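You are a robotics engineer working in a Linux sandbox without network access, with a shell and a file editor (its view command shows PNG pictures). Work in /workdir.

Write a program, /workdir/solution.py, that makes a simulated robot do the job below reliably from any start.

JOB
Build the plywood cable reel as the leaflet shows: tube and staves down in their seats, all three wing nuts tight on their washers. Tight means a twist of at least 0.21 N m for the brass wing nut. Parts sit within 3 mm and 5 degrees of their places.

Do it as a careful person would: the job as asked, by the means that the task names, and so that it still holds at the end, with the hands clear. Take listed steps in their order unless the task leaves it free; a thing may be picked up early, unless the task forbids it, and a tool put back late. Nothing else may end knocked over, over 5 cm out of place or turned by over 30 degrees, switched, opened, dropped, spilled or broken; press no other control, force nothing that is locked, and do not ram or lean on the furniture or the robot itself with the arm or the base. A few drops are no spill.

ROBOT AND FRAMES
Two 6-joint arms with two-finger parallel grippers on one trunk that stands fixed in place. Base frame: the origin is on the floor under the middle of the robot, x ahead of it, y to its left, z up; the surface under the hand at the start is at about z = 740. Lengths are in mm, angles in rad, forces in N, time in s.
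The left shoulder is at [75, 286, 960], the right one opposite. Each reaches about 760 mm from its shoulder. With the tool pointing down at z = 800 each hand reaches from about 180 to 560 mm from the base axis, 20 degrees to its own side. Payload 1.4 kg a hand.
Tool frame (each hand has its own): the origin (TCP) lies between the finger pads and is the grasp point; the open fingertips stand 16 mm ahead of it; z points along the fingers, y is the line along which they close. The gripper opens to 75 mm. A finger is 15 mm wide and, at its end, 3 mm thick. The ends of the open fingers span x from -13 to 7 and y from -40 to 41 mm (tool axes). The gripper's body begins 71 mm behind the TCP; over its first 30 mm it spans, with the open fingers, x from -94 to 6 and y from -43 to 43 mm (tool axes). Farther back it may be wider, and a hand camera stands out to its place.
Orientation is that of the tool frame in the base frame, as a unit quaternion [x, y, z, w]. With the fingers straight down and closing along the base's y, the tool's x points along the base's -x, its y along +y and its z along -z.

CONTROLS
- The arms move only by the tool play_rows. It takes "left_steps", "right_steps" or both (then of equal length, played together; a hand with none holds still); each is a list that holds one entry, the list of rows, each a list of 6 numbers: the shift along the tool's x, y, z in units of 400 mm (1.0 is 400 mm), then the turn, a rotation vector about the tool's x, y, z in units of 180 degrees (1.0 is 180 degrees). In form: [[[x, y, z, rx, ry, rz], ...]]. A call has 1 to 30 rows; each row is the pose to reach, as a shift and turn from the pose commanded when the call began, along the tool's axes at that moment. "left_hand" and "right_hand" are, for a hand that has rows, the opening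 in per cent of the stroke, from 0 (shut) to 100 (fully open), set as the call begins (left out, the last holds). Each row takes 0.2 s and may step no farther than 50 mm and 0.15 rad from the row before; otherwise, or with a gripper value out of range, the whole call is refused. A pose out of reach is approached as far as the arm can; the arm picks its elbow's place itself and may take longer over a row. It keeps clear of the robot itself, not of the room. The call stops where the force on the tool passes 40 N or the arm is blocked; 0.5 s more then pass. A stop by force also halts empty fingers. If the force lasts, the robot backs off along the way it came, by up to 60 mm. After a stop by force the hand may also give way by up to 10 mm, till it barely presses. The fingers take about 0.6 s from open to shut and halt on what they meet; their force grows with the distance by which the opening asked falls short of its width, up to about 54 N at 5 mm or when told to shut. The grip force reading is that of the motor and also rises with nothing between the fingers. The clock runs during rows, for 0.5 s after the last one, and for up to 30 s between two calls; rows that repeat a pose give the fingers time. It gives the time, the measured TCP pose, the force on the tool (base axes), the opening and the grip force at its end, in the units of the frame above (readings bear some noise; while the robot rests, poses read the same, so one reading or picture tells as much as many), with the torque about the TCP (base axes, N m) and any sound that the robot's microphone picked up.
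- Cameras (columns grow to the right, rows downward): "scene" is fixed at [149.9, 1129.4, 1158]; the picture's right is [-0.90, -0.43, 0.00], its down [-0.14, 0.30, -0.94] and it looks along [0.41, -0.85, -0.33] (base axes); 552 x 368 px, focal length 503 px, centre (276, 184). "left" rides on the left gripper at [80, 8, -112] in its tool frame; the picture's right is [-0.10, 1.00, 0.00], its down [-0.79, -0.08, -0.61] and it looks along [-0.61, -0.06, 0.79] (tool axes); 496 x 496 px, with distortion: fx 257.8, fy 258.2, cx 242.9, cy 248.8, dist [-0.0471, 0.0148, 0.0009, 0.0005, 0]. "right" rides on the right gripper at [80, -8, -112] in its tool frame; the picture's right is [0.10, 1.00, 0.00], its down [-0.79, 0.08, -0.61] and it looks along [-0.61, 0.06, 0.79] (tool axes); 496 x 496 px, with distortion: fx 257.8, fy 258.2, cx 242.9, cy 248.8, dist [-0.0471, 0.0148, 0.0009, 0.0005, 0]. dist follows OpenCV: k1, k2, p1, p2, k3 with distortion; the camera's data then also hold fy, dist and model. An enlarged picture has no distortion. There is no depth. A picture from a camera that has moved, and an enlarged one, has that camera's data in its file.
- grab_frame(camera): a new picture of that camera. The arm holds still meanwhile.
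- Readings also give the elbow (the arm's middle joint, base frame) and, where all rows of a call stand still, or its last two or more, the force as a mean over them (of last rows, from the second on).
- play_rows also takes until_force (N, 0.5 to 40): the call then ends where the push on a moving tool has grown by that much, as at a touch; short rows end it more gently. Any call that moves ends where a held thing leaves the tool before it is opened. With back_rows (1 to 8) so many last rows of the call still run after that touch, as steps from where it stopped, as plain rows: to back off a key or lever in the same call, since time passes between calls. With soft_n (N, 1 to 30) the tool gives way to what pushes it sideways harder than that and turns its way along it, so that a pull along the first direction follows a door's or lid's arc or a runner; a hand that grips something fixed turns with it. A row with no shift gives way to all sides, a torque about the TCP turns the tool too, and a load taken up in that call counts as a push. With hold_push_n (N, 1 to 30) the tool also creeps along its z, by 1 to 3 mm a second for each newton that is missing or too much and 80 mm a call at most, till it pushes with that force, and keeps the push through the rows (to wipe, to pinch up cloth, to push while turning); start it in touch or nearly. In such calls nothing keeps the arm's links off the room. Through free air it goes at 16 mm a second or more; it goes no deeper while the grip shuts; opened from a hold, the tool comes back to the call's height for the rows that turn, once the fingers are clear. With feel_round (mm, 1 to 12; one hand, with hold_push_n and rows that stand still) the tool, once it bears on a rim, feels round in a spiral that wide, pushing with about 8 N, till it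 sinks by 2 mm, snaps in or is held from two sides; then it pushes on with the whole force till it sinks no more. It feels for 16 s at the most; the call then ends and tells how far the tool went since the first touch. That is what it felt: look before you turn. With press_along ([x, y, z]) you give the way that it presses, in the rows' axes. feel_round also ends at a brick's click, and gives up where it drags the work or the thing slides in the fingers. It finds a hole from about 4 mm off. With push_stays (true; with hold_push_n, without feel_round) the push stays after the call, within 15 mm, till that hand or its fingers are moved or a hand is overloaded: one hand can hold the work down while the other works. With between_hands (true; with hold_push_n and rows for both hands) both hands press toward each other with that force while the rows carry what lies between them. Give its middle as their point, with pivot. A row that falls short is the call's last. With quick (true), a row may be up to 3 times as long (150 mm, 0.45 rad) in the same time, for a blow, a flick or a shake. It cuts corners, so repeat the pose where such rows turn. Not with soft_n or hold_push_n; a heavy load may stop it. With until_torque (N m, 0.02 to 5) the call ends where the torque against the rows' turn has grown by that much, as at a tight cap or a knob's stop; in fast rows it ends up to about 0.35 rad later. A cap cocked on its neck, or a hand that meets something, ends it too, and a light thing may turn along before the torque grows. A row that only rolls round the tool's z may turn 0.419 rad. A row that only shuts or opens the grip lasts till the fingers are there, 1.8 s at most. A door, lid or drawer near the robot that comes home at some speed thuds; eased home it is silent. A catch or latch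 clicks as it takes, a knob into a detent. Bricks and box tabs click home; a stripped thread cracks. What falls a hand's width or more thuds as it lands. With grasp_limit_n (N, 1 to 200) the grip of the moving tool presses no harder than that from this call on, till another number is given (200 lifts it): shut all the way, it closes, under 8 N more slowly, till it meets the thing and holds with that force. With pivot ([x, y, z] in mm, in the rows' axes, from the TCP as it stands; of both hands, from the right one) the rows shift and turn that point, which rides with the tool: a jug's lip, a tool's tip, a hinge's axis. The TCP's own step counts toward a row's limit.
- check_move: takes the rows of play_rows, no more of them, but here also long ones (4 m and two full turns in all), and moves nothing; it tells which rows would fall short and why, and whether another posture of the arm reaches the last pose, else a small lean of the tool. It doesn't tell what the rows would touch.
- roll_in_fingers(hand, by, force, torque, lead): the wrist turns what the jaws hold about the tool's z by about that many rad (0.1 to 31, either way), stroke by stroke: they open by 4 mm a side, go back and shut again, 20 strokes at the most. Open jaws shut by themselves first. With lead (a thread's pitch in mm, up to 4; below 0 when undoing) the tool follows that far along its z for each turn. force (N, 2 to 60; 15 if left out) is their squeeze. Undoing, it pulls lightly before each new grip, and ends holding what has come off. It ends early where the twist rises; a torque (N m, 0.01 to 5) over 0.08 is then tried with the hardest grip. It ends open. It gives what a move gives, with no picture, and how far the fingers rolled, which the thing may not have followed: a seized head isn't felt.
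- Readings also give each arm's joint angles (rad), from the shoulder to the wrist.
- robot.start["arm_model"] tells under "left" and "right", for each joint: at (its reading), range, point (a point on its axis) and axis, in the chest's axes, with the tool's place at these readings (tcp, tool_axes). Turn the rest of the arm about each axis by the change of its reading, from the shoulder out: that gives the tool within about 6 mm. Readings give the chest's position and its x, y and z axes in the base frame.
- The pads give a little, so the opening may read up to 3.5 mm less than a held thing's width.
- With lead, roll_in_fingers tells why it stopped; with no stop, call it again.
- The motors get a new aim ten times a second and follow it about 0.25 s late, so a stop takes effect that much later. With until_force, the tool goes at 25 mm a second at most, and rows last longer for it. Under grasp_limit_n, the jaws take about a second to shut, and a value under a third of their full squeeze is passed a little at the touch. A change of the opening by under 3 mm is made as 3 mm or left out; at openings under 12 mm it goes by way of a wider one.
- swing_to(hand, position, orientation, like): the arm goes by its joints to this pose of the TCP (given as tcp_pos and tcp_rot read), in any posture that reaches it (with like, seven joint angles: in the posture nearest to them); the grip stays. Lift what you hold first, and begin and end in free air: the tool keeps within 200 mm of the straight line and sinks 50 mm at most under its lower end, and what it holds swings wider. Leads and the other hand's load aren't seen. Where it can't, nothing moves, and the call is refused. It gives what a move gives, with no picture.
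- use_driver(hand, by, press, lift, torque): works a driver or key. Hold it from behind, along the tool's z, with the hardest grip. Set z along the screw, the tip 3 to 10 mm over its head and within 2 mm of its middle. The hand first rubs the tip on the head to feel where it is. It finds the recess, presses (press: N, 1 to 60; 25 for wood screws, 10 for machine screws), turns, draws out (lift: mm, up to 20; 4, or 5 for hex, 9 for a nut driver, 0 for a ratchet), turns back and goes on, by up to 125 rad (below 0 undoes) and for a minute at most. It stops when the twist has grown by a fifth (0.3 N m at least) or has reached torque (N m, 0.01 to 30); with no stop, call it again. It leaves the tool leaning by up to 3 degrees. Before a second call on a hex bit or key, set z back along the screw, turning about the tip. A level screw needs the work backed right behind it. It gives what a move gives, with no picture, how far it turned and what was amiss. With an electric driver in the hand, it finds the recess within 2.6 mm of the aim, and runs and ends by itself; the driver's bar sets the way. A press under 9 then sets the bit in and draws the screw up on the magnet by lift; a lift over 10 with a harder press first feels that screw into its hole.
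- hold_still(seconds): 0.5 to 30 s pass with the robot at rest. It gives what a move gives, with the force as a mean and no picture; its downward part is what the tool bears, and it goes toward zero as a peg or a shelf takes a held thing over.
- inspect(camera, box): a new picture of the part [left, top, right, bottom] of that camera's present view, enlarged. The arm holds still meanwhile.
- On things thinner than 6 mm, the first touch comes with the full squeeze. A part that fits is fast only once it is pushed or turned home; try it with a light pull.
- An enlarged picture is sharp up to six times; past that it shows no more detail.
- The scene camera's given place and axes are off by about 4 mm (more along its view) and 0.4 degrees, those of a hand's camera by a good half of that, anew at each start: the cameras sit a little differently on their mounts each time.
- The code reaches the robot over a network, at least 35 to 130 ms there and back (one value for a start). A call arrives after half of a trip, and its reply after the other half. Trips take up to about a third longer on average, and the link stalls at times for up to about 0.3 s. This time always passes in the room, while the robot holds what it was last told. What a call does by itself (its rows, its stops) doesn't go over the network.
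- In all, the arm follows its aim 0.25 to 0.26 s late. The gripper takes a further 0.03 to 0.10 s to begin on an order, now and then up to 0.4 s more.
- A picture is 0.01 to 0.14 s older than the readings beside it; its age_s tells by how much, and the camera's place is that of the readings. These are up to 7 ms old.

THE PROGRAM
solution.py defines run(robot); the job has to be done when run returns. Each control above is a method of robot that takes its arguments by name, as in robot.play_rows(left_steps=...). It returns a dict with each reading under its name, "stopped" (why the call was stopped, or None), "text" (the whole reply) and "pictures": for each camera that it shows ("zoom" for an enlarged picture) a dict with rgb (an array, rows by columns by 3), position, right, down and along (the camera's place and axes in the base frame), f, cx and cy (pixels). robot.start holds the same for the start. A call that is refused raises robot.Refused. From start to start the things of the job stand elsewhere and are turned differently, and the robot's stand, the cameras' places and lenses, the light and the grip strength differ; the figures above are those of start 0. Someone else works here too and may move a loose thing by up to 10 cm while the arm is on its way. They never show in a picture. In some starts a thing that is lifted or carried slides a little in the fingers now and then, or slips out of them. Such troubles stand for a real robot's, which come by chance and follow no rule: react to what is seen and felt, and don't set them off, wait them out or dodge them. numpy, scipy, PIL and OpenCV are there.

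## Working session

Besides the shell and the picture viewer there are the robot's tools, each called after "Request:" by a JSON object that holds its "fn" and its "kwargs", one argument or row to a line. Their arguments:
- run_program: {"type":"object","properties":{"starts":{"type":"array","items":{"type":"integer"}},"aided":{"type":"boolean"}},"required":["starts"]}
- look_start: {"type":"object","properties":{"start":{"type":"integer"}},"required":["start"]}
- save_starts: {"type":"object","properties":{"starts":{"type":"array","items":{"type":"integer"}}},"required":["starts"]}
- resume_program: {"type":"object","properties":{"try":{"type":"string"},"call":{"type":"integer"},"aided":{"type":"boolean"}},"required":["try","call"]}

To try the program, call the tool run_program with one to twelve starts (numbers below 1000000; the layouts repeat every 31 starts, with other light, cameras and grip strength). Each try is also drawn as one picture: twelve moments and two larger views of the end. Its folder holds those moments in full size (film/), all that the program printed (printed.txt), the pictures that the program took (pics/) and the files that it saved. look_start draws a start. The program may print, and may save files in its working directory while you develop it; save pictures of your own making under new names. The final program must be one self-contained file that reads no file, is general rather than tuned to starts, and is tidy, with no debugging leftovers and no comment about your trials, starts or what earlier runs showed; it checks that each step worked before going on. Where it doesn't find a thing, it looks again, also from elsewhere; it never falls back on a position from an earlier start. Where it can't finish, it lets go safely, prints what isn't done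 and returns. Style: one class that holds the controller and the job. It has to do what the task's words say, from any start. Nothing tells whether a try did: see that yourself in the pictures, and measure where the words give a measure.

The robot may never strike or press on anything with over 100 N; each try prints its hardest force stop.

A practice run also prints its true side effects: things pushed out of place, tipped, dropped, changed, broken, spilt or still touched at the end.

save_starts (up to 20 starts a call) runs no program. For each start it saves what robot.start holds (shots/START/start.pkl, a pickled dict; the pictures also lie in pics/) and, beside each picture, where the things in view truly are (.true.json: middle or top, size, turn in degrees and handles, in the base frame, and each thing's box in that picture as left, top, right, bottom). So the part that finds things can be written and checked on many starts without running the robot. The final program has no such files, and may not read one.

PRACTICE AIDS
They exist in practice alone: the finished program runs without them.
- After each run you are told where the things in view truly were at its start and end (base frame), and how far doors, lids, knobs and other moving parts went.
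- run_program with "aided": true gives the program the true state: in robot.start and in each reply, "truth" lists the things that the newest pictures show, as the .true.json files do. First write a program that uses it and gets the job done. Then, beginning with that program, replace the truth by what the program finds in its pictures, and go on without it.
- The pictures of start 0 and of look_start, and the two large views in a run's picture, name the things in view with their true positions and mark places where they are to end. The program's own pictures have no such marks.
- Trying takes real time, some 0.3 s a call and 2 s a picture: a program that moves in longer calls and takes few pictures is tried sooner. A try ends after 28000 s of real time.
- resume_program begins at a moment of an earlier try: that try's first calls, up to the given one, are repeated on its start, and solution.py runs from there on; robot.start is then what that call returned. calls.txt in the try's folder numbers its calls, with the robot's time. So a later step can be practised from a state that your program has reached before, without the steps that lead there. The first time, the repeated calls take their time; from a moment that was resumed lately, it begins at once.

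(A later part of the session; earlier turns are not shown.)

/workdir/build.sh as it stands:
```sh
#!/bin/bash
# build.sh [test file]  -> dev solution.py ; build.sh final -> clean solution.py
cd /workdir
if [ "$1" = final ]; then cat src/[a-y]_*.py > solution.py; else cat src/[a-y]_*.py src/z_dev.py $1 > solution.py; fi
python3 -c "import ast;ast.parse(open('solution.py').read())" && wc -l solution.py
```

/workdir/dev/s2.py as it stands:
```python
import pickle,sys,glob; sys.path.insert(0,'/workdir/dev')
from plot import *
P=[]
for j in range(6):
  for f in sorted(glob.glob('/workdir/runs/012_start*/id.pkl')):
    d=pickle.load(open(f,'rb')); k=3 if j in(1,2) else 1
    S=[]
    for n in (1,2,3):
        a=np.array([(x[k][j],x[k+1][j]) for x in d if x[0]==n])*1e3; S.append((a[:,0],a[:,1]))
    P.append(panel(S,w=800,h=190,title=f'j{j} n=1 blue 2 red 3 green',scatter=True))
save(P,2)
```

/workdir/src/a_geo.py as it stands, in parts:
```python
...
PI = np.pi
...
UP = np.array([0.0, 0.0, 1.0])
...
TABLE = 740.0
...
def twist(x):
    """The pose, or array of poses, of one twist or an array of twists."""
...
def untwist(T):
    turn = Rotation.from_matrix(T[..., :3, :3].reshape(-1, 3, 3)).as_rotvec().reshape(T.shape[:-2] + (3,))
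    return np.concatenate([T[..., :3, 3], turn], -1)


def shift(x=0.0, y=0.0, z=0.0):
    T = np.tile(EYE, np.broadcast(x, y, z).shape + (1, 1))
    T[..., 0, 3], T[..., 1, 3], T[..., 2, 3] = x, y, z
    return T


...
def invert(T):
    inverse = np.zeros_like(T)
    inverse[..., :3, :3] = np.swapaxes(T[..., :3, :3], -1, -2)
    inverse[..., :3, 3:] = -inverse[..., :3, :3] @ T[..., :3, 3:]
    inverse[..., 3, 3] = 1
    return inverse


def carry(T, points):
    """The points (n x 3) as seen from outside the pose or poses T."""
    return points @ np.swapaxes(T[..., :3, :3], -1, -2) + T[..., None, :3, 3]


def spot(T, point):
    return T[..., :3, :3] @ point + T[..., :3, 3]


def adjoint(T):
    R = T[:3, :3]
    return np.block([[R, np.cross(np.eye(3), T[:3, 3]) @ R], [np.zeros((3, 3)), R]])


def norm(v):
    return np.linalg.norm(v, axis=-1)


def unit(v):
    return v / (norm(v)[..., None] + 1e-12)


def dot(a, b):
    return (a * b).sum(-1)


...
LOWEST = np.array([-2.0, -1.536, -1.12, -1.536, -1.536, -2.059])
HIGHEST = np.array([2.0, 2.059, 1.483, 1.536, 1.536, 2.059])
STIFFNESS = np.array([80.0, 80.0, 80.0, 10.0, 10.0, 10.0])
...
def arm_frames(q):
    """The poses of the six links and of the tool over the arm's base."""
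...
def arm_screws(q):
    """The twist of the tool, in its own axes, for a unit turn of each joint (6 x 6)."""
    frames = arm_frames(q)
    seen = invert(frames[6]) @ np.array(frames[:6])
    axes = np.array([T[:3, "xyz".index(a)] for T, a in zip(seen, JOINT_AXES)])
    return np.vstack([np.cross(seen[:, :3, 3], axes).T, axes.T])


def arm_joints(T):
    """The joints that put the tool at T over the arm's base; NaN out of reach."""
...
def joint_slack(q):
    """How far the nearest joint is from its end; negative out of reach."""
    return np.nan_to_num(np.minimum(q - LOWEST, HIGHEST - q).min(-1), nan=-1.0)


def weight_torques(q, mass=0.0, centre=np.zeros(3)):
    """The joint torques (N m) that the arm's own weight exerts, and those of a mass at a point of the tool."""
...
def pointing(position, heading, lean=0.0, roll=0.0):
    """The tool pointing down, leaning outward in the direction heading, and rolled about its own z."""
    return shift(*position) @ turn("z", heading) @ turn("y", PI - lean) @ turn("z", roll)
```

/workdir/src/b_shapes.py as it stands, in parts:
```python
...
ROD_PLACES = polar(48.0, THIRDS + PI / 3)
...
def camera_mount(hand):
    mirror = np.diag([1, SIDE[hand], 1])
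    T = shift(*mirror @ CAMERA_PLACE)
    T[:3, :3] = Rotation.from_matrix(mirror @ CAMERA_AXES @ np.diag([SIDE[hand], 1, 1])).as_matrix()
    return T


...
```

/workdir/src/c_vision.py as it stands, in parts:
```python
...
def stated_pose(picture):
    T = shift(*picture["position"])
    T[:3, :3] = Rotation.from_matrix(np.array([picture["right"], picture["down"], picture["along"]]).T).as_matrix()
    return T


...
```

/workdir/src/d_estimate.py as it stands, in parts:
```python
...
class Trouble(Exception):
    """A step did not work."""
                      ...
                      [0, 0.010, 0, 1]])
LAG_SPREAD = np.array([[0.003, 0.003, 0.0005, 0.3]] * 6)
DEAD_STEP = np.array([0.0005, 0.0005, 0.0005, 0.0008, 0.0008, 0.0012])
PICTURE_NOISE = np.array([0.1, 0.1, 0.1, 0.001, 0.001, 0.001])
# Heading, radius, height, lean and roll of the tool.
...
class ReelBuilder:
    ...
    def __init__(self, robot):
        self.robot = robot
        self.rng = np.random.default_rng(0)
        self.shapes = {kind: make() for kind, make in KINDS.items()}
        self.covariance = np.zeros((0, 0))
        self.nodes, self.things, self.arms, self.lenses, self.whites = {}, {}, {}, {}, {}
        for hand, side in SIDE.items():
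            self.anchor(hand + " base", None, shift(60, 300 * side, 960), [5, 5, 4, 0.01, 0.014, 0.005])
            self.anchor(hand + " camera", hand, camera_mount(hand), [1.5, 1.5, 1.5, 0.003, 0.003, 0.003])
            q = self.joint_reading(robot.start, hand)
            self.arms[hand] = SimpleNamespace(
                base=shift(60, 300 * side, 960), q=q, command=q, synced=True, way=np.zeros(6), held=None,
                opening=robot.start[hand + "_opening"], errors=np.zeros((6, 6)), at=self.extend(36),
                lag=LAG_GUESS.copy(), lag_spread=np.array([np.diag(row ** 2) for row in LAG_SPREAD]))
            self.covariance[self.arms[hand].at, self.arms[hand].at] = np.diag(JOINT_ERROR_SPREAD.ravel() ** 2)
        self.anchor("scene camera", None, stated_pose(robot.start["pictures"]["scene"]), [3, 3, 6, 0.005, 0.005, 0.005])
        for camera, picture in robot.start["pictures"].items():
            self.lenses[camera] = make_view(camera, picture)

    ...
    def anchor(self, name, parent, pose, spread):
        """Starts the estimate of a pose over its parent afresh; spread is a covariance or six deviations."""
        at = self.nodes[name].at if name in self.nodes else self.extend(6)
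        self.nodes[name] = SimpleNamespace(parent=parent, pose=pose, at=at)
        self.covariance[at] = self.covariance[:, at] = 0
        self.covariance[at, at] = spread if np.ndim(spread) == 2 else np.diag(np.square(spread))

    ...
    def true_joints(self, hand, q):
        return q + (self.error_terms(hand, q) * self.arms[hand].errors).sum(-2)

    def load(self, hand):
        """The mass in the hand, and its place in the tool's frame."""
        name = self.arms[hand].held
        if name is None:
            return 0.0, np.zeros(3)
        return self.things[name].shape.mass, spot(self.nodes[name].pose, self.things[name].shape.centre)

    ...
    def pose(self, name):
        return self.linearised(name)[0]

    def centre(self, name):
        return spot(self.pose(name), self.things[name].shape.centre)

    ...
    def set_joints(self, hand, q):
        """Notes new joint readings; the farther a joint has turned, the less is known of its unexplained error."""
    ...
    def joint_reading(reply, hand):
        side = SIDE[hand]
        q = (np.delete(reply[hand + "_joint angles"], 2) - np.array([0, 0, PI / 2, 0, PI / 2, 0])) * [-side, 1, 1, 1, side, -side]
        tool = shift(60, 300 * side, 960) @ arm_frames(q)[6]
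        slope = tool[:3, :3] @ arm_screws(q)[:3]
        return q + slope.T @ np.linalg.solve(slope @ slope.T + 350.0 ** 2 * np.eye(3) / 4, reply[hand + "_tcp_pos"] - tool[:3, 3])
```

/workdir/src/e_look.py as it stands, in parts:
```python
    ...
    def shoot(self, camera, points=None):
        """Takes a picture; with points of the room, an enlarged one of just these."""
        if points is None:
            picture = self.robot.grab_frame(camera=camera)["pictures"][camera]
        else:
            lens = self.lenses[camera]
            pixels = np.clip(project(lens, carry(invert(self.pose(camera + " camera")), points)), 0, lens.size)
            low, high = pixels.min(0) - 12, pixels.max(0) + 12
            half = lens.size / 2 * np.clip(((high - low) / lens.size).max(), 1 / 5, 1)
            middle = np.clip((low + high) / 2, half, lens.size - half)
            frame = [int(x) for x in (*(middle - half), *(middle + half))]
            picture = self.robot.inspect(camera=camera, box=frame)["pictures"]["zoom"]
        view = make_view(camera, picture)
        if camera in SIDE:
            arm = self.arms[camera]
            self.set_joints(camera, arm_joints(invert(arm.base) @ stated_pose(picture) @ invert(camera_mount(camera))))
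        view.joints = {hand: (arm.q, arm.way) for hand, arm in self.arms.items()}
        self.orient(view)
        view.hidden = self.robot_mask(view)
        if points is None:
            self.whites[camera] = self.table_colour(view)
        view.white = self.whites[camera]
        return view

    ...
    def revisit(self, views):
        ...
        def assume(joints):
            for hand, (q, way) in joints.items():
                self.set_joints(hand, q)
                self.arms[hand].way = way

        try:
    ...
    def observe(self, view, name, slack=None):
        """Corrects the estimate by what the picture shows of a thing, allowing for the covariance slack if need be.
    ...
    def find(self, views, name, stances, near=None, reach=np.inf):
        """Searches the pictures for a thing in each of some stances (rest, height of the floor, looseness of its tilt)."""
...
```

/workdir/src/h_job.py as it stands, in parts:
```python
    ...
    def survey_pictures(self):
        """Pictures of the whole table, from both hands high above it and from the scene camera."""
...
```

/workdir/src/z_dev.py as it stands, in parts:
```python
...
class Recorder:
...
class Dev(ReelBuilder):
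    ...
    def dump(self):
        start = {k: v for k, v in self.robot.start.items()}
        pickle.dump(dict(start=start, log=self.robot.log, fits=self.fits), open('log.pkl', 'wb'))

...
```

Request:
{"fn": "run_program", "kwargs": {
  "starts": [5,26],
  "aided": true
}}

```text
start 5: the program ran to its end; ended at 186 s after 151 calls; force stops 0; side effects: none; picture: runs/012_start5/film.png
truly, at the start (base frame, mm): bottom flange with tie rods middle [507.0, 196.0, 820.0], turned 92.0 degrees; arbor tube middle [617.0, 435.0, 808.0], turned 78.0 degrees; drum stave middle [399.0, -207.0, 803.0], turned 23.0 degrees; drum stave middle [488.0, -177.0, 803.0], turned 6.0 degrees; drum stave middle [615.0, -236.0, 803.0], turned 61.0 degrees; top flange middle [446.0, 535.0, 768.0], turned -91.0 degrees; hub plate middle [612.0, -39.0, 748.0], turned -94.0 degrees; wide washer middle [431.0, 12.0, 757.0], turned -92.0 degrees; wide washer middle [430.0, -32.0, 757.0], turned -92.0 degrees; wide washer middle [428.0, -76.0, 757.0], turned -92.0 degrees; brass wing nut middle [296.0, -185.0, 745.0], turned 68.0 degrees; brass wing nut middle [320.0, -227.0, 745.0], turned 176.0 degrees; brass wing nut middle [550.0, -132.0, 745.0], turned -138.0 degrees; hardware board middle [395.0, -30.0, 748.0], turned -92.0 degrees
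truly, at the end (base frame, mm): bottom flange with tie rods middle [507.0, 196.0, 820.0], turned 92.0 degrees; arbor tube middle [617.0, 435.0, 808.0], turned 78.0 degrees; drum stave middle [399.0, -207.0, 803.0], turned 23.0 degrees; drum stave middle [488.0, -177.0, 803.0], turned 6.0 degrees; drum stave middle [615.0, -236.0, 803.0], turned 61.0 degrees; top flange middle [446.0, 535.0, 768.0], turned -91.0 degrees; hub plate middle [612.0, -39.0, 748.0], turned -94.0 degrees; wide washer middle [431.0, 12.0, 757.0], turned -92.0 degrees; wide washer middle [430.0, -32.0, 757.0], turned -92.0 degrees; wide washer middle [428.0, -76.0, 757.0], turned -92.0 degrees; brass wing nut middle [296.0, -185.0, 745.0], turned 68.0 degrees; brass wing nut middle [320.0, -227.0, 745.0], turned 176.0 degrees; brass wing nut middle [550.0, -132.0, 745.0], turned -138.0 degrees; flange rest middle [446.0, 535.0, 752.0], turned -91.0 degrees; hardware board middle [395.0, -30.0, 748.0], turned -92.0 degrees; leaflet middle [867.0, 297.0, 873.0], turned -79.0 degrees

start 26: the program ran to its end; ended at 186 s after 151 calls; force stops 0; side effects: none; picture: runs/012_start26/film.png
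truly, at the start (base frame, mm): bottom flange with tie rods middle [391.0, 218.0, 820.0], turned -94.0 degrees; arbor tube middle [632.0, 237.0, 808.0], turned -10.0 degrees; drum stave middle [284.0, -225.0, 803.0], turned 42.0 degrees; drum stave middle [386.0, -182.0, 803.0], turned 0.0 degrees; drum stave middle [590.0, -233.0, 803.0], turned -123.0 degrees; top flange middle [459.0, 599.0, 768.0], turned -167.0 degrees; hub plate middle [509.0, -25.0, 748.0], turned -91.0 degrees; wide washer middle [325.0, 27.0, 757.0], turned -78.0 degrees; wide washer middle [334.0, -16.0, 757.0], turned -78.0 degrees; wide washer middle [343.0, -59.0, 757.0], turned -78.0 degrees; brass wing nut middle [442.0, -213.0, 745.0], turned 172.0 degrees; brass wing nut middle [410.0, -43.0, 745.0], turned 156.0 degrees; brass wing nut middle [464.0, -143.0, 745.0], turned -25.0 degrees; hardware board middle [300.0, -23.0, 748.0], turned -78.0 degrees; flange rest middle [480.0, 547.0, 752.0], turned -64.0 degrees
truly, at the end (base frame, mm): bottom flange with tie rods middle [391.0, 218.0, 820.0], turned -94.0 degrees; arbor tube middle [632.0, 237.0, 808.0], turned -10.0 degrees; drum stave middle [284.0, -225.0, 803.0], turned 42.0 degrees; drum stave middle [386.0, -182.0, 803.0], turned 0.0 degrees; drum stave middle [590.0, -233.0, 803.0], turned -123.0 degrees; top flange middle [459.0, 599.0, 768.0], turned -167.0 degrees; hub plate middle [509.0, -25.0, 748.0], turned -91.0 degrees; wide washer middle [325.0, 27.0, 757.0], turned -78.0 degrees; wide washer middle [334.0, -16.0, 757.0], turned -78.0 degrees; wide washer middle [343.0, -59.0, 757.0], turned -78.0 degrees; brass wing nut middle [442.0, -213.0, 745.0], turned 172.0 degrees; brass wing nut middle [410.0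, -43.0, 745.0], turned 156.0 degrees; brass wing nut middle [464.0, -143.0, 745.0], turned -25.0 degrees; flange rest middle [480.0, 547.0, 752.0], turned -64.0 degrees; hardware board middle [300.0, -23.0, 748.0], turned -78.0 degrees; leaflet middle [788.0, 119.0, 873.0], turned -88.0 degrees
```

```bash
cd /workdir; python3 dev/s2.py
```

```text
(no output)
```

View /workdir/v/a.png

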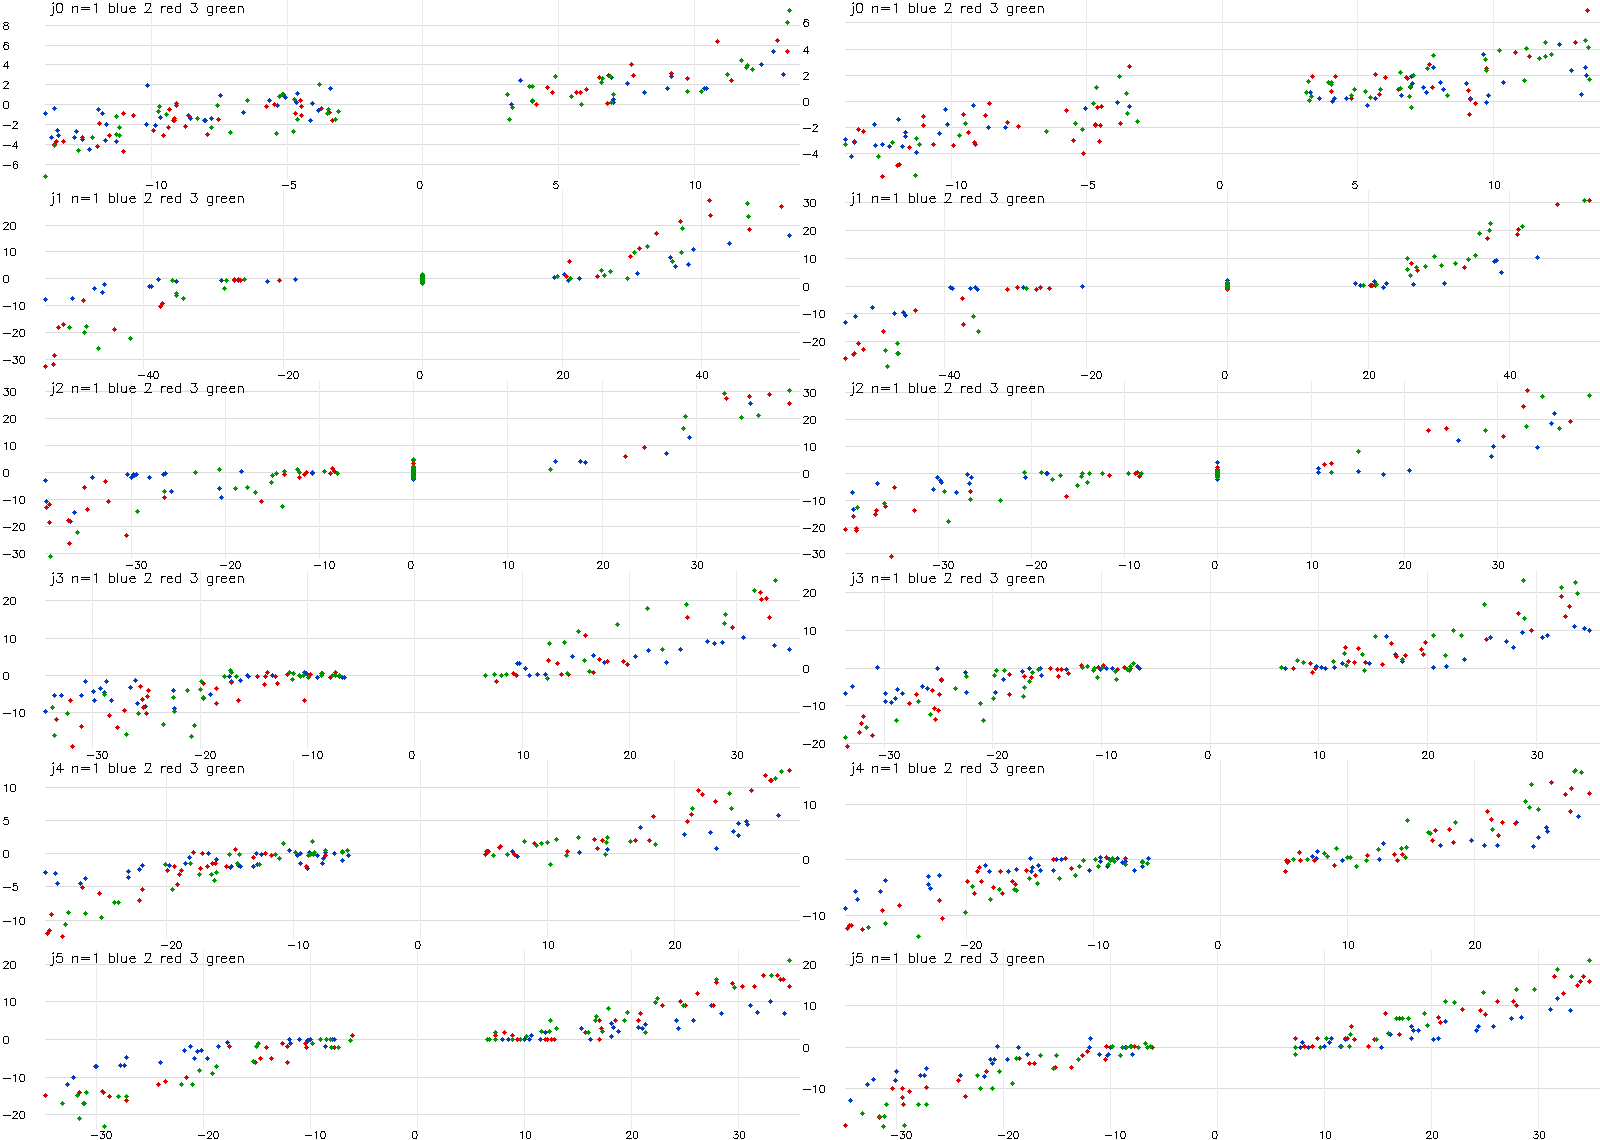

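```bash
cd /workdir
cat > src/f_move.py <<'EOF'
    # ------------------------------------------------------------ moving

    def solve(self, hand, tools):
        """The joint readings at which the tool truly stands at a pose, or at each of many."""
        true = arm_joints(invert(self.nodes[hand + " base"].pose) @ tools)
        reachable = np.isfinite(true).all(-1)
        q = true.copy()
        for _ in range(3 if true.size < 3000 else 1):
            q[reachable] += true[reachable] - self.true_joints(hand, q[reachable])
        return q

    def lag_terms(self, hand, q, way):
        """What the command must lead a joint by is made of a bias, friction, friction from weight, and the load's pull."""
        own, carried = weight_torques(q, *self.load(hand))
        return np.stack(np.broadcast_arrays(1.0, way, way * np.abs(own + carried), -carried / STIFFNESS), -1)

    def lead(self, hand, q, way):
        """The command that holds the joints at q, or just turns them the given ways."""
        return q + dot(self.lag_terms(hand, q, way), self.arms[hand].lag)

    def send(self, commands, opening=None, **options):
        """Plays rows of joint commands, for one hand or both."""
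        rows = {}
        for hand, joints in commands.items():
            rows[hand], last = [], self.arms[hand].command
            for q in np.clip(joints, LOWEST + 0.004, HIGHEST - 0.004):
                step = untwist(invert(arm_frames(last)[6]) @ arm_frames(q)[6])
                rolls_only = norm(step[:5] * [1, 1, 1, 400, 400]) < 0.01
                pieces = int(max(norm(step[:3]) / 48, norm(step[3:]) / (0.41 if rolls_only else 0.143))) + 1
                rows[hand] += [last + (q - last) * (i + 1) / pieces for i in range(pieces)]
                last = q
        length = max(map(len, rows.values()))
        rows = {hand: np.array(joints + joints[-1:] * (length - len(joints))) for hand, joints in rows.items()}
        if opening is not None:
            options.update({hand + "_hand": float(np.clip(opening / 0.75, 0, 100)) for hand in rows})
        for first in range(0, length, 30):
            for hand, joints in rows.items():
                arm, joints = self.arms[hand], joints[first:first + 30]
                steps = untwist(invert(arm_frames(arm.command)[6]) @ arm_frames(joints)[6])
                options[hand + "_steps"] = [(steps / [400, 400, 400, PI, PI, PI]).tolist()]
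                arm.command = joints[-1]
            reply = self.robot.play_rows(**options)
            self.read(reply)
            if reply["stopped"] or "out of reach" in reply["text"]:
                for hand in rows:
                    self.resync(hand)
                raise Trouble("the move was cut short: " + (reply["stopped"] or "out of reach"))

    def play(self, paths, free=True, **options):
        """Moves the hands along paths of joint readings. In free air the joints' lag is learned from the outcome."""
        commands = {}
        for hand, path in paths.items():
            ways, way, last = [], np.zeros(6), self.arms[hand].q
            for q in path:
                turning = np.abs(q - last) > PLAY
                way, last = np.where(turning, np.sign(q - last), way), np.where(turning, q, last)
                ways.append(way)
            commands[hand] = self.lead(hand, np.vstack([path, path[-1:]]), np.array(ways + ways[-1:]))
        paths = {hand: np.vstack([self.arms[hand].q, path]) for hand, path in paths.items()}
        self.send(commands, **options)
        for hand, path in paths.items():
            arm = self.arms[hand]
            for j in range(6):
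                far = path[np.abs(path[:, j] - path[-1, j]) > 0.02, j]
                if len(far) and abs(arm.q[j] - far[-1]) > 0.01:
                    arm.way[j] = np.sign(arm.q[j] - far[-1])
                    arm.extra[j] = 0
                    if free:
                        self.learn_lag(hand, j)

    def read(self, reply):
        for hand, arm in self.arms.items():
            self.note_joints(hand, self.joint_reading(reply, hand))
            arm.opening = reply[hand + "_opening"]

    def note_joints(self, hand, q):
        arm = self.arms[hand]
        moved = np.abs(q - arm.q) > 0.0007
        arm.way = np.clip(arm.way + moved * (q - arm.q) / PLAY, -1, 1)
        if moved.any():
            self.set_joints(hand, q)
        arm.q = q

    def learn_lag(self, hand, j):
        arm = self.arms[hand]
        terms = self.lag_terms(hand, arm.q, arm.way)[j]
        arm.lag_spread[j] += np.diag(np.square([0.001, 0.0003, 0, 0]))
        lever = arm.lag_spread[j] @ terms
        gain = lever / (terms @ lever + 0.004 ** 2)
        arm.lag[j] += gain * np.clip(arm.command[j] - arm.q[j] - terms @ arm.lag[j], -0.03, 0.03)
        arm.lag_spread[j] -= np.outer(gain, lever)

    def resync(self, hand):
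        """After a stop the robot's own command is unknown; a swing to where the hand stands sets it again."""
        arm = self.arms[hand]
        arm.command = arm.q
        for height in (0, 3, 8):
            command = self.lead(hand, arm.q, 0.0)
            tool = shift(z=height) @ arm.base @ arm_frames(np.clip(command, LOWEST + 0.01, HIGHEST - 0.01))[6]
            try:
                reply = self.robot.swing_to(hand=hand, position=tool[:3, 3].tolist(),
                                            orientation=Rotation.from_matrix(tool[:3, :3]).as_quat().tolist())
            except self.robot.Refused:
                continue
            self.read(reply)
            arm.command = arm.q if reply["stopped"] else arm_joints(invert(arm.base) @ tool)
            if not reply["stopped"]:
                return

    def glide(self, hand, waypoints, step=7.0, **options):
        """Moves the tool along straight lines, by about step mm a row."""
        tools, last = [], self.pose(hand)
        for goal in waypoints:
            move = untwist(invert(last) @ goal)
            count = int(max(norm(move[:3]), 200 * norm(move[3:])) / step) + 1
            tools += list(last @ twist(np.linspace(0, 1, count + 1)[1:, None] * move))
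            last = goal
        path = self.solve(hand, np.array(tools))
        if joint_slack(path).min() < -0.02:
            raise Trouble("a pose is out of reach")
        self.play({hand: path}, **options)

    def nudge(self, hand, wanted):
        """Turns sticking joints by a few mrad, with a short pulse beyond their friction, and learns what that takes."""
        arm = self.arms[hand]
        before, way = arm.q, np.sign(wanted)
        side, each = (way > 0).astype(int), np.arange(6)
        pulse = self.lead(hand, before, 1.25 * way) + way * arm.extra[each, side] + wanted / PULSE_GAIN
        self.send({hand: np.array([pulse, self.lead(hand, before + wanted, 0.0)])})
        got = way * (arm.q - before)
        short = (np.abs(wanted) - got) / PULSE_GAIN
        arm.extra[each, side] += np.abs(way) * np.where(got < 0.0005, np.clip(short, 0.003, 0.008), 0.35 * short)
        arm.extra = np.clip(arm.extra, -0.012, 0.025)

    def offsets(self, hand, goal, focus):
        """The shift and turn (room axes) from a point of the tool to its goal, and how the joints move that point."""
        tool = self.pose(hand)
        A = adjoint(invert(shift(*spot(tool, focus))) @ tool)
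        return A @ untwist(invert(tool) @ goal), A @ arm_screws(self.true_joints(hand, self.arms[hand].q))

    def settle(self, hand, goal, allowed, focus=np.zeros(3), tries=8):
        """Brings a point of the tool to its goal within what is allowed in level, height, tilt and yaw.

        Gives how many corrections that took.
        """
        weights = 1 / np.repeat(allowed, [2, 1, 2, 1])
        for count in range(tries):
            error, slope = self.offsets(hand, goal, focus)
            error, slope = weights * error, weights[:, None] * slope
            if max(norm(error[:2]), abs(error[2]), norm(error[3:5]), abs(error[5])) < 1:
                return count
            steps = np.linalg.pinv(slope * JOINT_SETS[:, None], 1e-6) @ error * JOINT_SETS
            noise = norm(slope.T) * (PULSE_NOISE * JOINT_SETS + 0.25 * np.abs(steps))
            step = steps[np.argmin(norm(steps @ slope.T - error) ** 2 + norm(noise) ** 2)]
            if np.abs(step).max() > 0.03:
                self.glide(hand, [goal])
            else:
                self.nudge(hand, step * min(1, 0.014 / np.abs(step).max()))
        return tries

    def paced(self, corners, first=12.0, last=8.0, fastest=42.0):
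        """Rows along straight lines in joint space, short near both ends; a radian counts as 330 mm."""
        fine = np.vstack([corners[:1]] + [np.linspace(a, b, 21)[1:] for a, b in zip(corners, corners[1:])])
        tools = arm_frames(fine)[6]
        steps = untwist(invert(tools[:-1]) @ tools[1:])
        along = np.r_[0, np.cumsum(np.maximum(norm(steps[:, :3]), 330 * norm(steps[:, 3:])) + 1e-6)]
        rate = 1 / np.minimum(np.minimum(first + along, last + (along[-1] - along)), fastest)
        time = np.r_[0, np.cumsum(np.diff(along) * (rate[1:] + rate[:-1]) / 2)]
        moments = np.linspace(0, time[-1], int(time[-1] + 0.7) + 2)[1:] if time[-1] > 1 else time[-1:]
        return np.array([np.interp(moments, time, joint) for joint in fine.T]).T

EOF
python3 - <<'EOF'
p='/workdir/src/d_estimate.py'; s=open(p).read()
s=s.replace("DEAD_STEP = np.array([0.0005, 0.0005, 0.0005, 0.0008, 0.0008, 0.0012])\n","""PLAY = 0.002
PULSE_GAIN = np.array([0.4, 0.55, 0.6, 0.4, 0.35, 0.4])
PULSE_NOISE = np.array([0.0012, 0.0025, 0.0025, 0.0008, 0.0008, 0.0008])
JOINT_SETS = np.array([[number >> j & 1 for j in range(6)] for number in range(1, 64)], float)
""")
s=s.replace("LAG_SPREAD = np.array([[0.003, 0.003, 0.0005, 0.3]] * 6)","LAG_SPREAD = np.array([[0.004, 0.002, 0.0003, 0.3]] * 6)")
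s=s.replace('''            self.anchor(hand + " camera", hand, camera_mount(hand), [1.5, 1.5, 1.5, 0.003, 0.003, 0.003])
            q = self.joint_reading(robot.start, hand)
            self.arms[hand] = SimpleNamespace(
                base=shift(60, 300 * side, 960), q=q, command=q, synced=True, way=np.zeros(6), held=None,
''','''            q, base = self.joint_reading(robot.start, hand), shift(60, 300 * side, 960)
            mount = invert(base @ arm_frames(q)[6]) @ stated_pose(robot.start["pictures"][hand])
            self.anchor(hand + " camera", hand, mount, [1.5, 1.5, 1.5, 0.003, 0.003, 0.003])
            self.arms[hand] = SimpleNamespace(
                base=base, mount=mount, q=q, command=q, way=np.zeros(6), extra=np.zeros((6, 2)), held=None,
''')
open(p,'w').write(s)
p='/workdir/src/e_look.py'; s=open(p).read()
s=s.replace("self.set_joints(camera, arm_joints(invert(arm.base) @ stated_pose(picture) @ invert(camera_mount(camera))))","self.note_joints(camera, arm_joints(invert(arm.base) @ stated_pose(picture) @ invert(arm.mount)))")
s=s.replace("view.joints = {hand: (arm.q, arm.way) for","view.joints = {hand: (arm.q, arm.way.copy()) for").replace("self.arms[hand].way = way\n","self.arms[hand].way = way.copy()\n")
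open(p,'w').write(s)
EOF
cat > dev/t_settle.py <<'EOF'
def run(robot):
    b = Dev(Recorder(robot))
    try:
        views = b.survey_pictures(); S = b.shapes
        b.find(views, 'reel', [(S['reel'].rests[0], TABLE, 0.002)])
        b.find(views,'top',[(S['top'].rests[0],TABLE,0.12)])
        h = 'left'; arm = b.arms[h]
        rng = np.random.default_rng(1)
        c = b.centre('reel'); d = c[:2] - [60, 300]; head = np.arctan2(d[1], d[0])
        for lean, roll in ((0.1, 0), (0.5, 0.0)):
            P = pointing([*(np.array([60, 300]) + unit(d) * min(norm(d) - 20, 410 + 100 * lean)), 935], head, lean, roll)
            b.play({h: b.paced(np.array([arm.q, b.solve(h, P)]))})
            print('arrive', (arm.q - b.solve(h, P)) * 1000)
            b.observe(b.shoot(h), 'reel')
            for k in range(8):
                G = shift(*rng.normal(size=3) * (2.5 if k % 2 else 0.8)) @ P
                out = []
                for it in range(3):
                    e0 = b.offsets(h, G, np.zeros(3))[0]
                    n = b.settle(h, G, (0.25, 1.5, 0.015, 0.015))
                    R0 = invert(b.pose(h)) @ b.pose('reel')
                    if n == 0: break
                    b.observe(b.shoot(h), 'reel'); R1 = invert(b.pose(h)) @ b.pose('reel')
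                    out.append('%.1f n%d vis %s' % (norm(e0[:2]), n, untwist(R1 @ invert(R0))[:3]))
                print(' | '.join(out))
                P = G
            print(arm.extra.T * 1000); print(arm.errors[3] * 1000)
        b.shoot(h, carry(b.pose('reel'), ROD_PLACES[:1] + 140 * UP))
        b.shoot(h, carry(b.pose('reel'), ROD_PLACES[1:2] + 140 * UP))
    finally:
        b.dump()
EOF
./build.sh dev/t_settle.py
```

```text
1363 solution.py
```

Request:
{"fn": "run_program", "kwargs": {
  "starts": [5,26],
  "aided": true
}}

```text
start 5: the program ran to its end; ended at 298 s after 329 calls; force stops 0; side effects: none; picture: runs/013_start5/film.png
truly, at the start (base frame, mm): bottom flange with tie rods middle [507.0, 196.0, 820.0], turned 92.0 degrees; arbor tube middle [617.0, 435.0, 808.0], turned 78.0 degrees; drum stave middle [399.0, -207.0, 803.0], turned 23.0 degrees; drum stave middle [488.0, -177.0, 803.0], turned 6.0 degrees; drum stave middle [615.0, -236.0, 803.0], turned 61.0 degrees; top flange middle [446.0, 535.0, 768.0], turned -91.0 degrees; hub plate middle [612.0, -39.0, 748.0], turned -94.0 degrees; wide washer middle [431.0, 12.0, 757.0], turned -92.0 degrees; wide washer middle [430.0, -32.0, 757.0], turned -92.0 degrees; wide washer middle [428.0, -76.0, 757.0], turned -92.0 degrees; brass wing nut middle [296.0, -185.0, 745.0], turned 68.0 degrees; brass wing nut middle [320.0, -227.0, 745.0], turned 176.0 degrees; brass wing nut middle [550.0, -132.0, 745.0], turned -138.0 degrees; hardware board middle [395.0, -30.0, 748.0], turned -92.0 degrees
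truly, at the end (base frame, mm): bottom flange with tie rods middle [507.0, 196.0, 820.0], turned 92.0 degrees; arbor tube middle [617.0, 435.0, 808.0], turned 78.0 degrees; drum stave middle [399.0, -207.0, 803.0], turned 23.0 degrees; drum stave middle [488.0, -177.0, 803.0], turned 6.0 degrees; drum stave middle [615.0, -236.0, 803.0], turned 61.0 degrees; top flange middle [446.0, 535.0, 768.0], turned -91.0 degrees; hub plate middle [612.0, -39.0, 748.0], turned -94.0 degrees; wide washer middle [431.0, 12.0, 757.0], turned -92.0 degrees; wide washer middle [430.0, -32.0, 757.0], turned -92.0 degrees; wide washer middle [428.0, -76.0, 757.0], turned -92.0 degrees; brass wing nut middle [296.0, -185.0, 745.0], turned 68.0 degrees; brass wing nut middle [320.0, -227.0, 745.0], turned 176.0 degrees; brass wing nut middle [550.0, -132.0, 745.0], turned -138.0 degrees; hardware board middle [395.0, -30.0, 748.0], turned -92.0 degrees; flange rest middle [446.0, 535.0, 752.0], turned -91.0 degrees; leaflet middle [867.0, 297.0, 873.0], turned -79.0 degrees
arrive [-0.24  0.62  4.71 -5.75 -0.33  0.52]
0.4 n4 vis [-0.02  0.05 -0.24]
3.9 n7 vis [ 0.68  0.62 -0.1 ] | 0.9 n8 vis [0.15 0.1  0.18] | 0.4 n8 vis [ 0.21 -0.01 -0.03]
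0.8 n8 vis [ 0.    0.07 -0.03] | 0.1 n8 vis [ 0.15  0.21 -0.08] | 0.1 n8 vis [ 0.12 -0.04  0.13]
0.7 n5 vis [0.29 0.33 0.13] | 0.6 n2 vis [ 0.01  0.04 -0.21]
0.6 n2 vis [ 0.19  0.04 -0.05] | 0.4 n2 vis [ 0.   -0.08 -0.11]
1.5 n5 vis [ 0.13  0.15 -0.04] | 0.4 n1 vis [ 0.1   0.15 -0.02]
0.5 n3 vis [ 0.4  -0.05  0.04] | 0.6 n1 vis [ 0.33 -0.08  0.01] | 0.5 n7 vis [ 0.07 -0.04 -0.04]
3.5 n8 vis [-0.2  -0.34  0.19] | 0.2 n8 vis [ 0.06  0.01 -0.26] | 0.1 n8 vis [ 0.15 -0.08 -0.17]
[[ 0.    7.03  0.    3.32  0.    2.44]
 [ 0.   16.    0.    0.62 -2.28  4.51]]
[-1.88 -0.77 -0.13 -0.3  -1.05 -0.49]
arrive [ 1.45  3.04 -8.47 11.68  0.26 -0.48]
3.9 n8 vis [ 0.17  0.27 -0.01] | 0.4 n8 vis [ 0.34 -0.37  0.02] | 0.4 n8 vis [ 0.27 -0.43 -0.13]
1.5 n8 vis [0.34 0.16 0.07] | 0.5 n8 vis [ 0.25 -0.18 -0.06] | 0.2 n8 vis [ 0.07 -0.41 -0.03]
1.9 n8 vis [0.35 0.02 0.14] | 0.3 n8 vis [0.32 0.34 0.02] | 0.4 n8 vis [ 0.03  0.59 -0.1 ]
5.6 n3 vis [ 0.4  -0.12 -0.03] | 0.6 n4 vis [ 0.42 -0.08 -0.13] | 0.5 n7 vis [ 0.32 -0.28 -0.1 ]
1.7 n2 vis [ 0.37  0.04 -0.05]
3.1 n8 vis [ 0.24 -0.05 -0.58] | 0.3 n8 vis [ 0.42 -0.12 -0.17] | 0.8 n8 vis [0.39 0.22 0.1 ]
0.5 n8 vis [ 0.34  0.02 -0.17] | 0.2 n8 vis [0.26 0.03 0.07] | 0.2 n8 vis [ 0.3  -0.26  0.07]
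0.2 n8 vis [ 0.34 -0.2   0.09] | 0.2 n8 vis [ 0.1   0.03 -0.21] | 0.5 n8 vis [ 0.11  0.02 -0.34]
[[ 0.    1.85  0.    6.96 -1.93  1.59]
 [ 0.   12.43  0.   13.16  3.46  4.38]]
[-1.71 -0.7  -0.25 -0.29 -0.13 -0.14]

start 26: the program ran to its end; ended at 285 s after 321 calls; force stops 0; side effects: none; picture: runs/013_start26/film.png
truly, at the start (base frame, mm): bottom flange with tie rods middle [391.0, 218.0, 820.0], turned -94.0 degrees; arbor tube middle [632.0, 237.0, 808.0], turned -10.0 degrees; drum stave middle [284.0, -225.0, 803.0], turned 42.0 degrees; drum stave middle [386.0, -182.0, 803.0], turned 0.0 degrees; drum stave middle [590.0, -233.0, 803.0], turned -123.0 degrees; top flange middle [459.0, 599.0, 768.0], turned -167.0 degrees; hub plate middle [509.0, -25.0, 748.0], turned -91.0 degrees; wide washer middle [325.0, 27.0, 757.0], turned -78.0 degrees; wide washer middle [334.0, -16.0, 757.0], turned -78.0 degrees; wide washer middle [343.0, -59.0, 757.0], turned -78.0 degrees; brass wing nut middle [442.0, -213.0, 745.0], turned 172.0 degrees; brass wing nut middle [410.0, -43.0, 745.0], turned 156.0 degrees; brass wing nut middle [464.0, -143.0, 745.0], turned -25.0 degrees; hardware board middle [300.0, -23.0, 748.0], turned -78.0 degrees; flange rest middle [480.0, 547.0, 752.0], turned -64.0 degrees
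truly, at the end (base frame, mm): bottom flange with tie rods middle [391.0, 218.0, 820.0], turned -94.0 degrees; arbor tube middle [632.0, 237.0, 808.0], turned -10.0 degrees; drum stave middle [284.0, -225.0, 803.0], turned 42.0 degrees; drum stave middle [386.0, -182.0, 803.0], turned 0.0 degrees; drum stave middle [590.0, -233.0, 803.0], turned -123.0 degrees; top flange middle [459.0, 599.0, 768.0], turned -167.0 degrees; hub plate middle [509.0, -25.0, 748.0], turned -91.0 degrees; wide washer middle [325.0, 27.0, 757.0], turned -78.0 degrees; wide washer middle [334.0, -16.0, 757.0], turned -78.0 degrees; wide washer middle [343.0, -59.0, 757.0], turned -78.0 degrees; brass wing nut middle [410.0, -43.0, 745.0], turned 156.0 degrees; brass wing nut middle [464.0, -143.0, 745.0], turned -25.0 degrees; hardware board middle [300.0, -23.0, 748.0], turned -78.0 degrees; flange rest middle [480.0, 547.0, 752.0], turned -64.0 degrees; leaflet middle [788.0, 119.0, 873.0], turned -88.0 degrees
arrive [ 3.29 -6.64 12.21 -9.51 -4.53 12.64]
1.0 n1 vis [ 0.16 -0.03 -0.3 ] | 0.3 n1 vis [ 0.24  0.13 -0.08]
4.1 n2 vis [ 0.38  0.29 -0.11] | 0.6 n3 vis [ 0.4   0.05 -0.3 ] | 0.6 n1 vis [ 0.47  0.13 -0.39]
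1.0 n4 vis [ 0.15 -0.03 -0.28]
0.6 n2 vis [ 0.29 -0.05 -0.36] | 0.4 n2 vis [ 0.4   0.06 -0.35] | 0.4 n2 vis [ 0.25  0.04 -0.24]
0.9 n8 vis [ 0.41 -0.13 -0.21] | 0.7 n2 vis [ 0.38 -0.04 -0.16] | 0.4 n7 vis [ 0.34  0.12 -0.14]
1.4 n8 vis [ 0.4  -0.05 -0.1 ] | 0.5 n8 vis [ 0.59  0.02 -0.35] | 0.9 n3 vis [ 0.47  0.09 -0.25]
1.2 n1 vis [ 0.3   0.06 -0.22] | 0.4 n1 vis [ 0.1   0.09 -0.11] | 0.3 n1 vis [ 0.31 -0.2  -0.23]
3.3 n8 vis [ 0.23 -0.16  0.06] | 0.6 n8 vis [ 0.23  0.04 -0.1 ] | 0.5 n8 vis [ 0.29 -0.2  -0.22]
[[ 0.    3.93  0.   -1.34 -1.02  4.42]
 [ 0.   -0.56  0.   -3.45  6.43  0.5 ]]
[-1.4  -0.09 -0.49 -0.11  0.06 -0.05]
arrive [-0.31  1.97 -5.64  9.03  3.44  1.85]
4.1 n8 vis [ 0.28  0.29 -0.35] | 0.5 n8 vis [ 0.43  0.44 -0.28] | 1.0 n5 vis [ 0.37  0.03 -0.24]
1.4 n8 vis [ 0.45 -0.15 -0.39] | 0.8 n8 vis [ 0.37  0.01 -0.53] | 0.5 n8 vis [ 0.47  0.05 -0.29]
0.8 n8 vis [ 0.44 -0.12 -0.73] | 0.7 n2 vis [ 0.28  0.11 -0.59] | 0.6 n5 vis [ 0.39  0.2  -0.66]
4.9 n8 vis [ 0.28 -0.02 -0.26] | 0.4 n8 vis [ 0.46  0.14 -0.29] | 0.8 n8 vis [ 0.23 -0.06 -0.4 ]
1.5 n8 vis [ 0.45 -0.07 -0.45] | 0.7 n8 vis [ 0.29  0.17 -0.41] | 0.7 n8 vis [ 0.54  0.07 -0.18]
2.8 n8 vis [ 0.31 -0.26 -0.54] | 0.6 n8 vis [ 0.45  0.17 -0.63] | 0.6 n8 vis [ 0.43 -0.15 -0.33]
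0.9 n3 vis [ 0.48  0.07 -0.47] | 0.6 n3 vis [ 0.4   0.04 -0.38] | 0.5 n8 vis [ 0.31 -0.2  -0.56]
0.5 n8 vis [ 0.44 -0.03 -0.5 ] | 0.7 n8 vis [ 0.45  0.71 -0.39] | 2.0 n8 vis [ 0.38 -0.04 -0.49]
[[ 0.    1.15  0.    5.02 -0.81  1.8 ]
 [ 0.    2.31  0.    2.32  4.08  7.2 ]]
[-1.41 -0.17 -0.51 -0.03 -0.39 -0.57]
```

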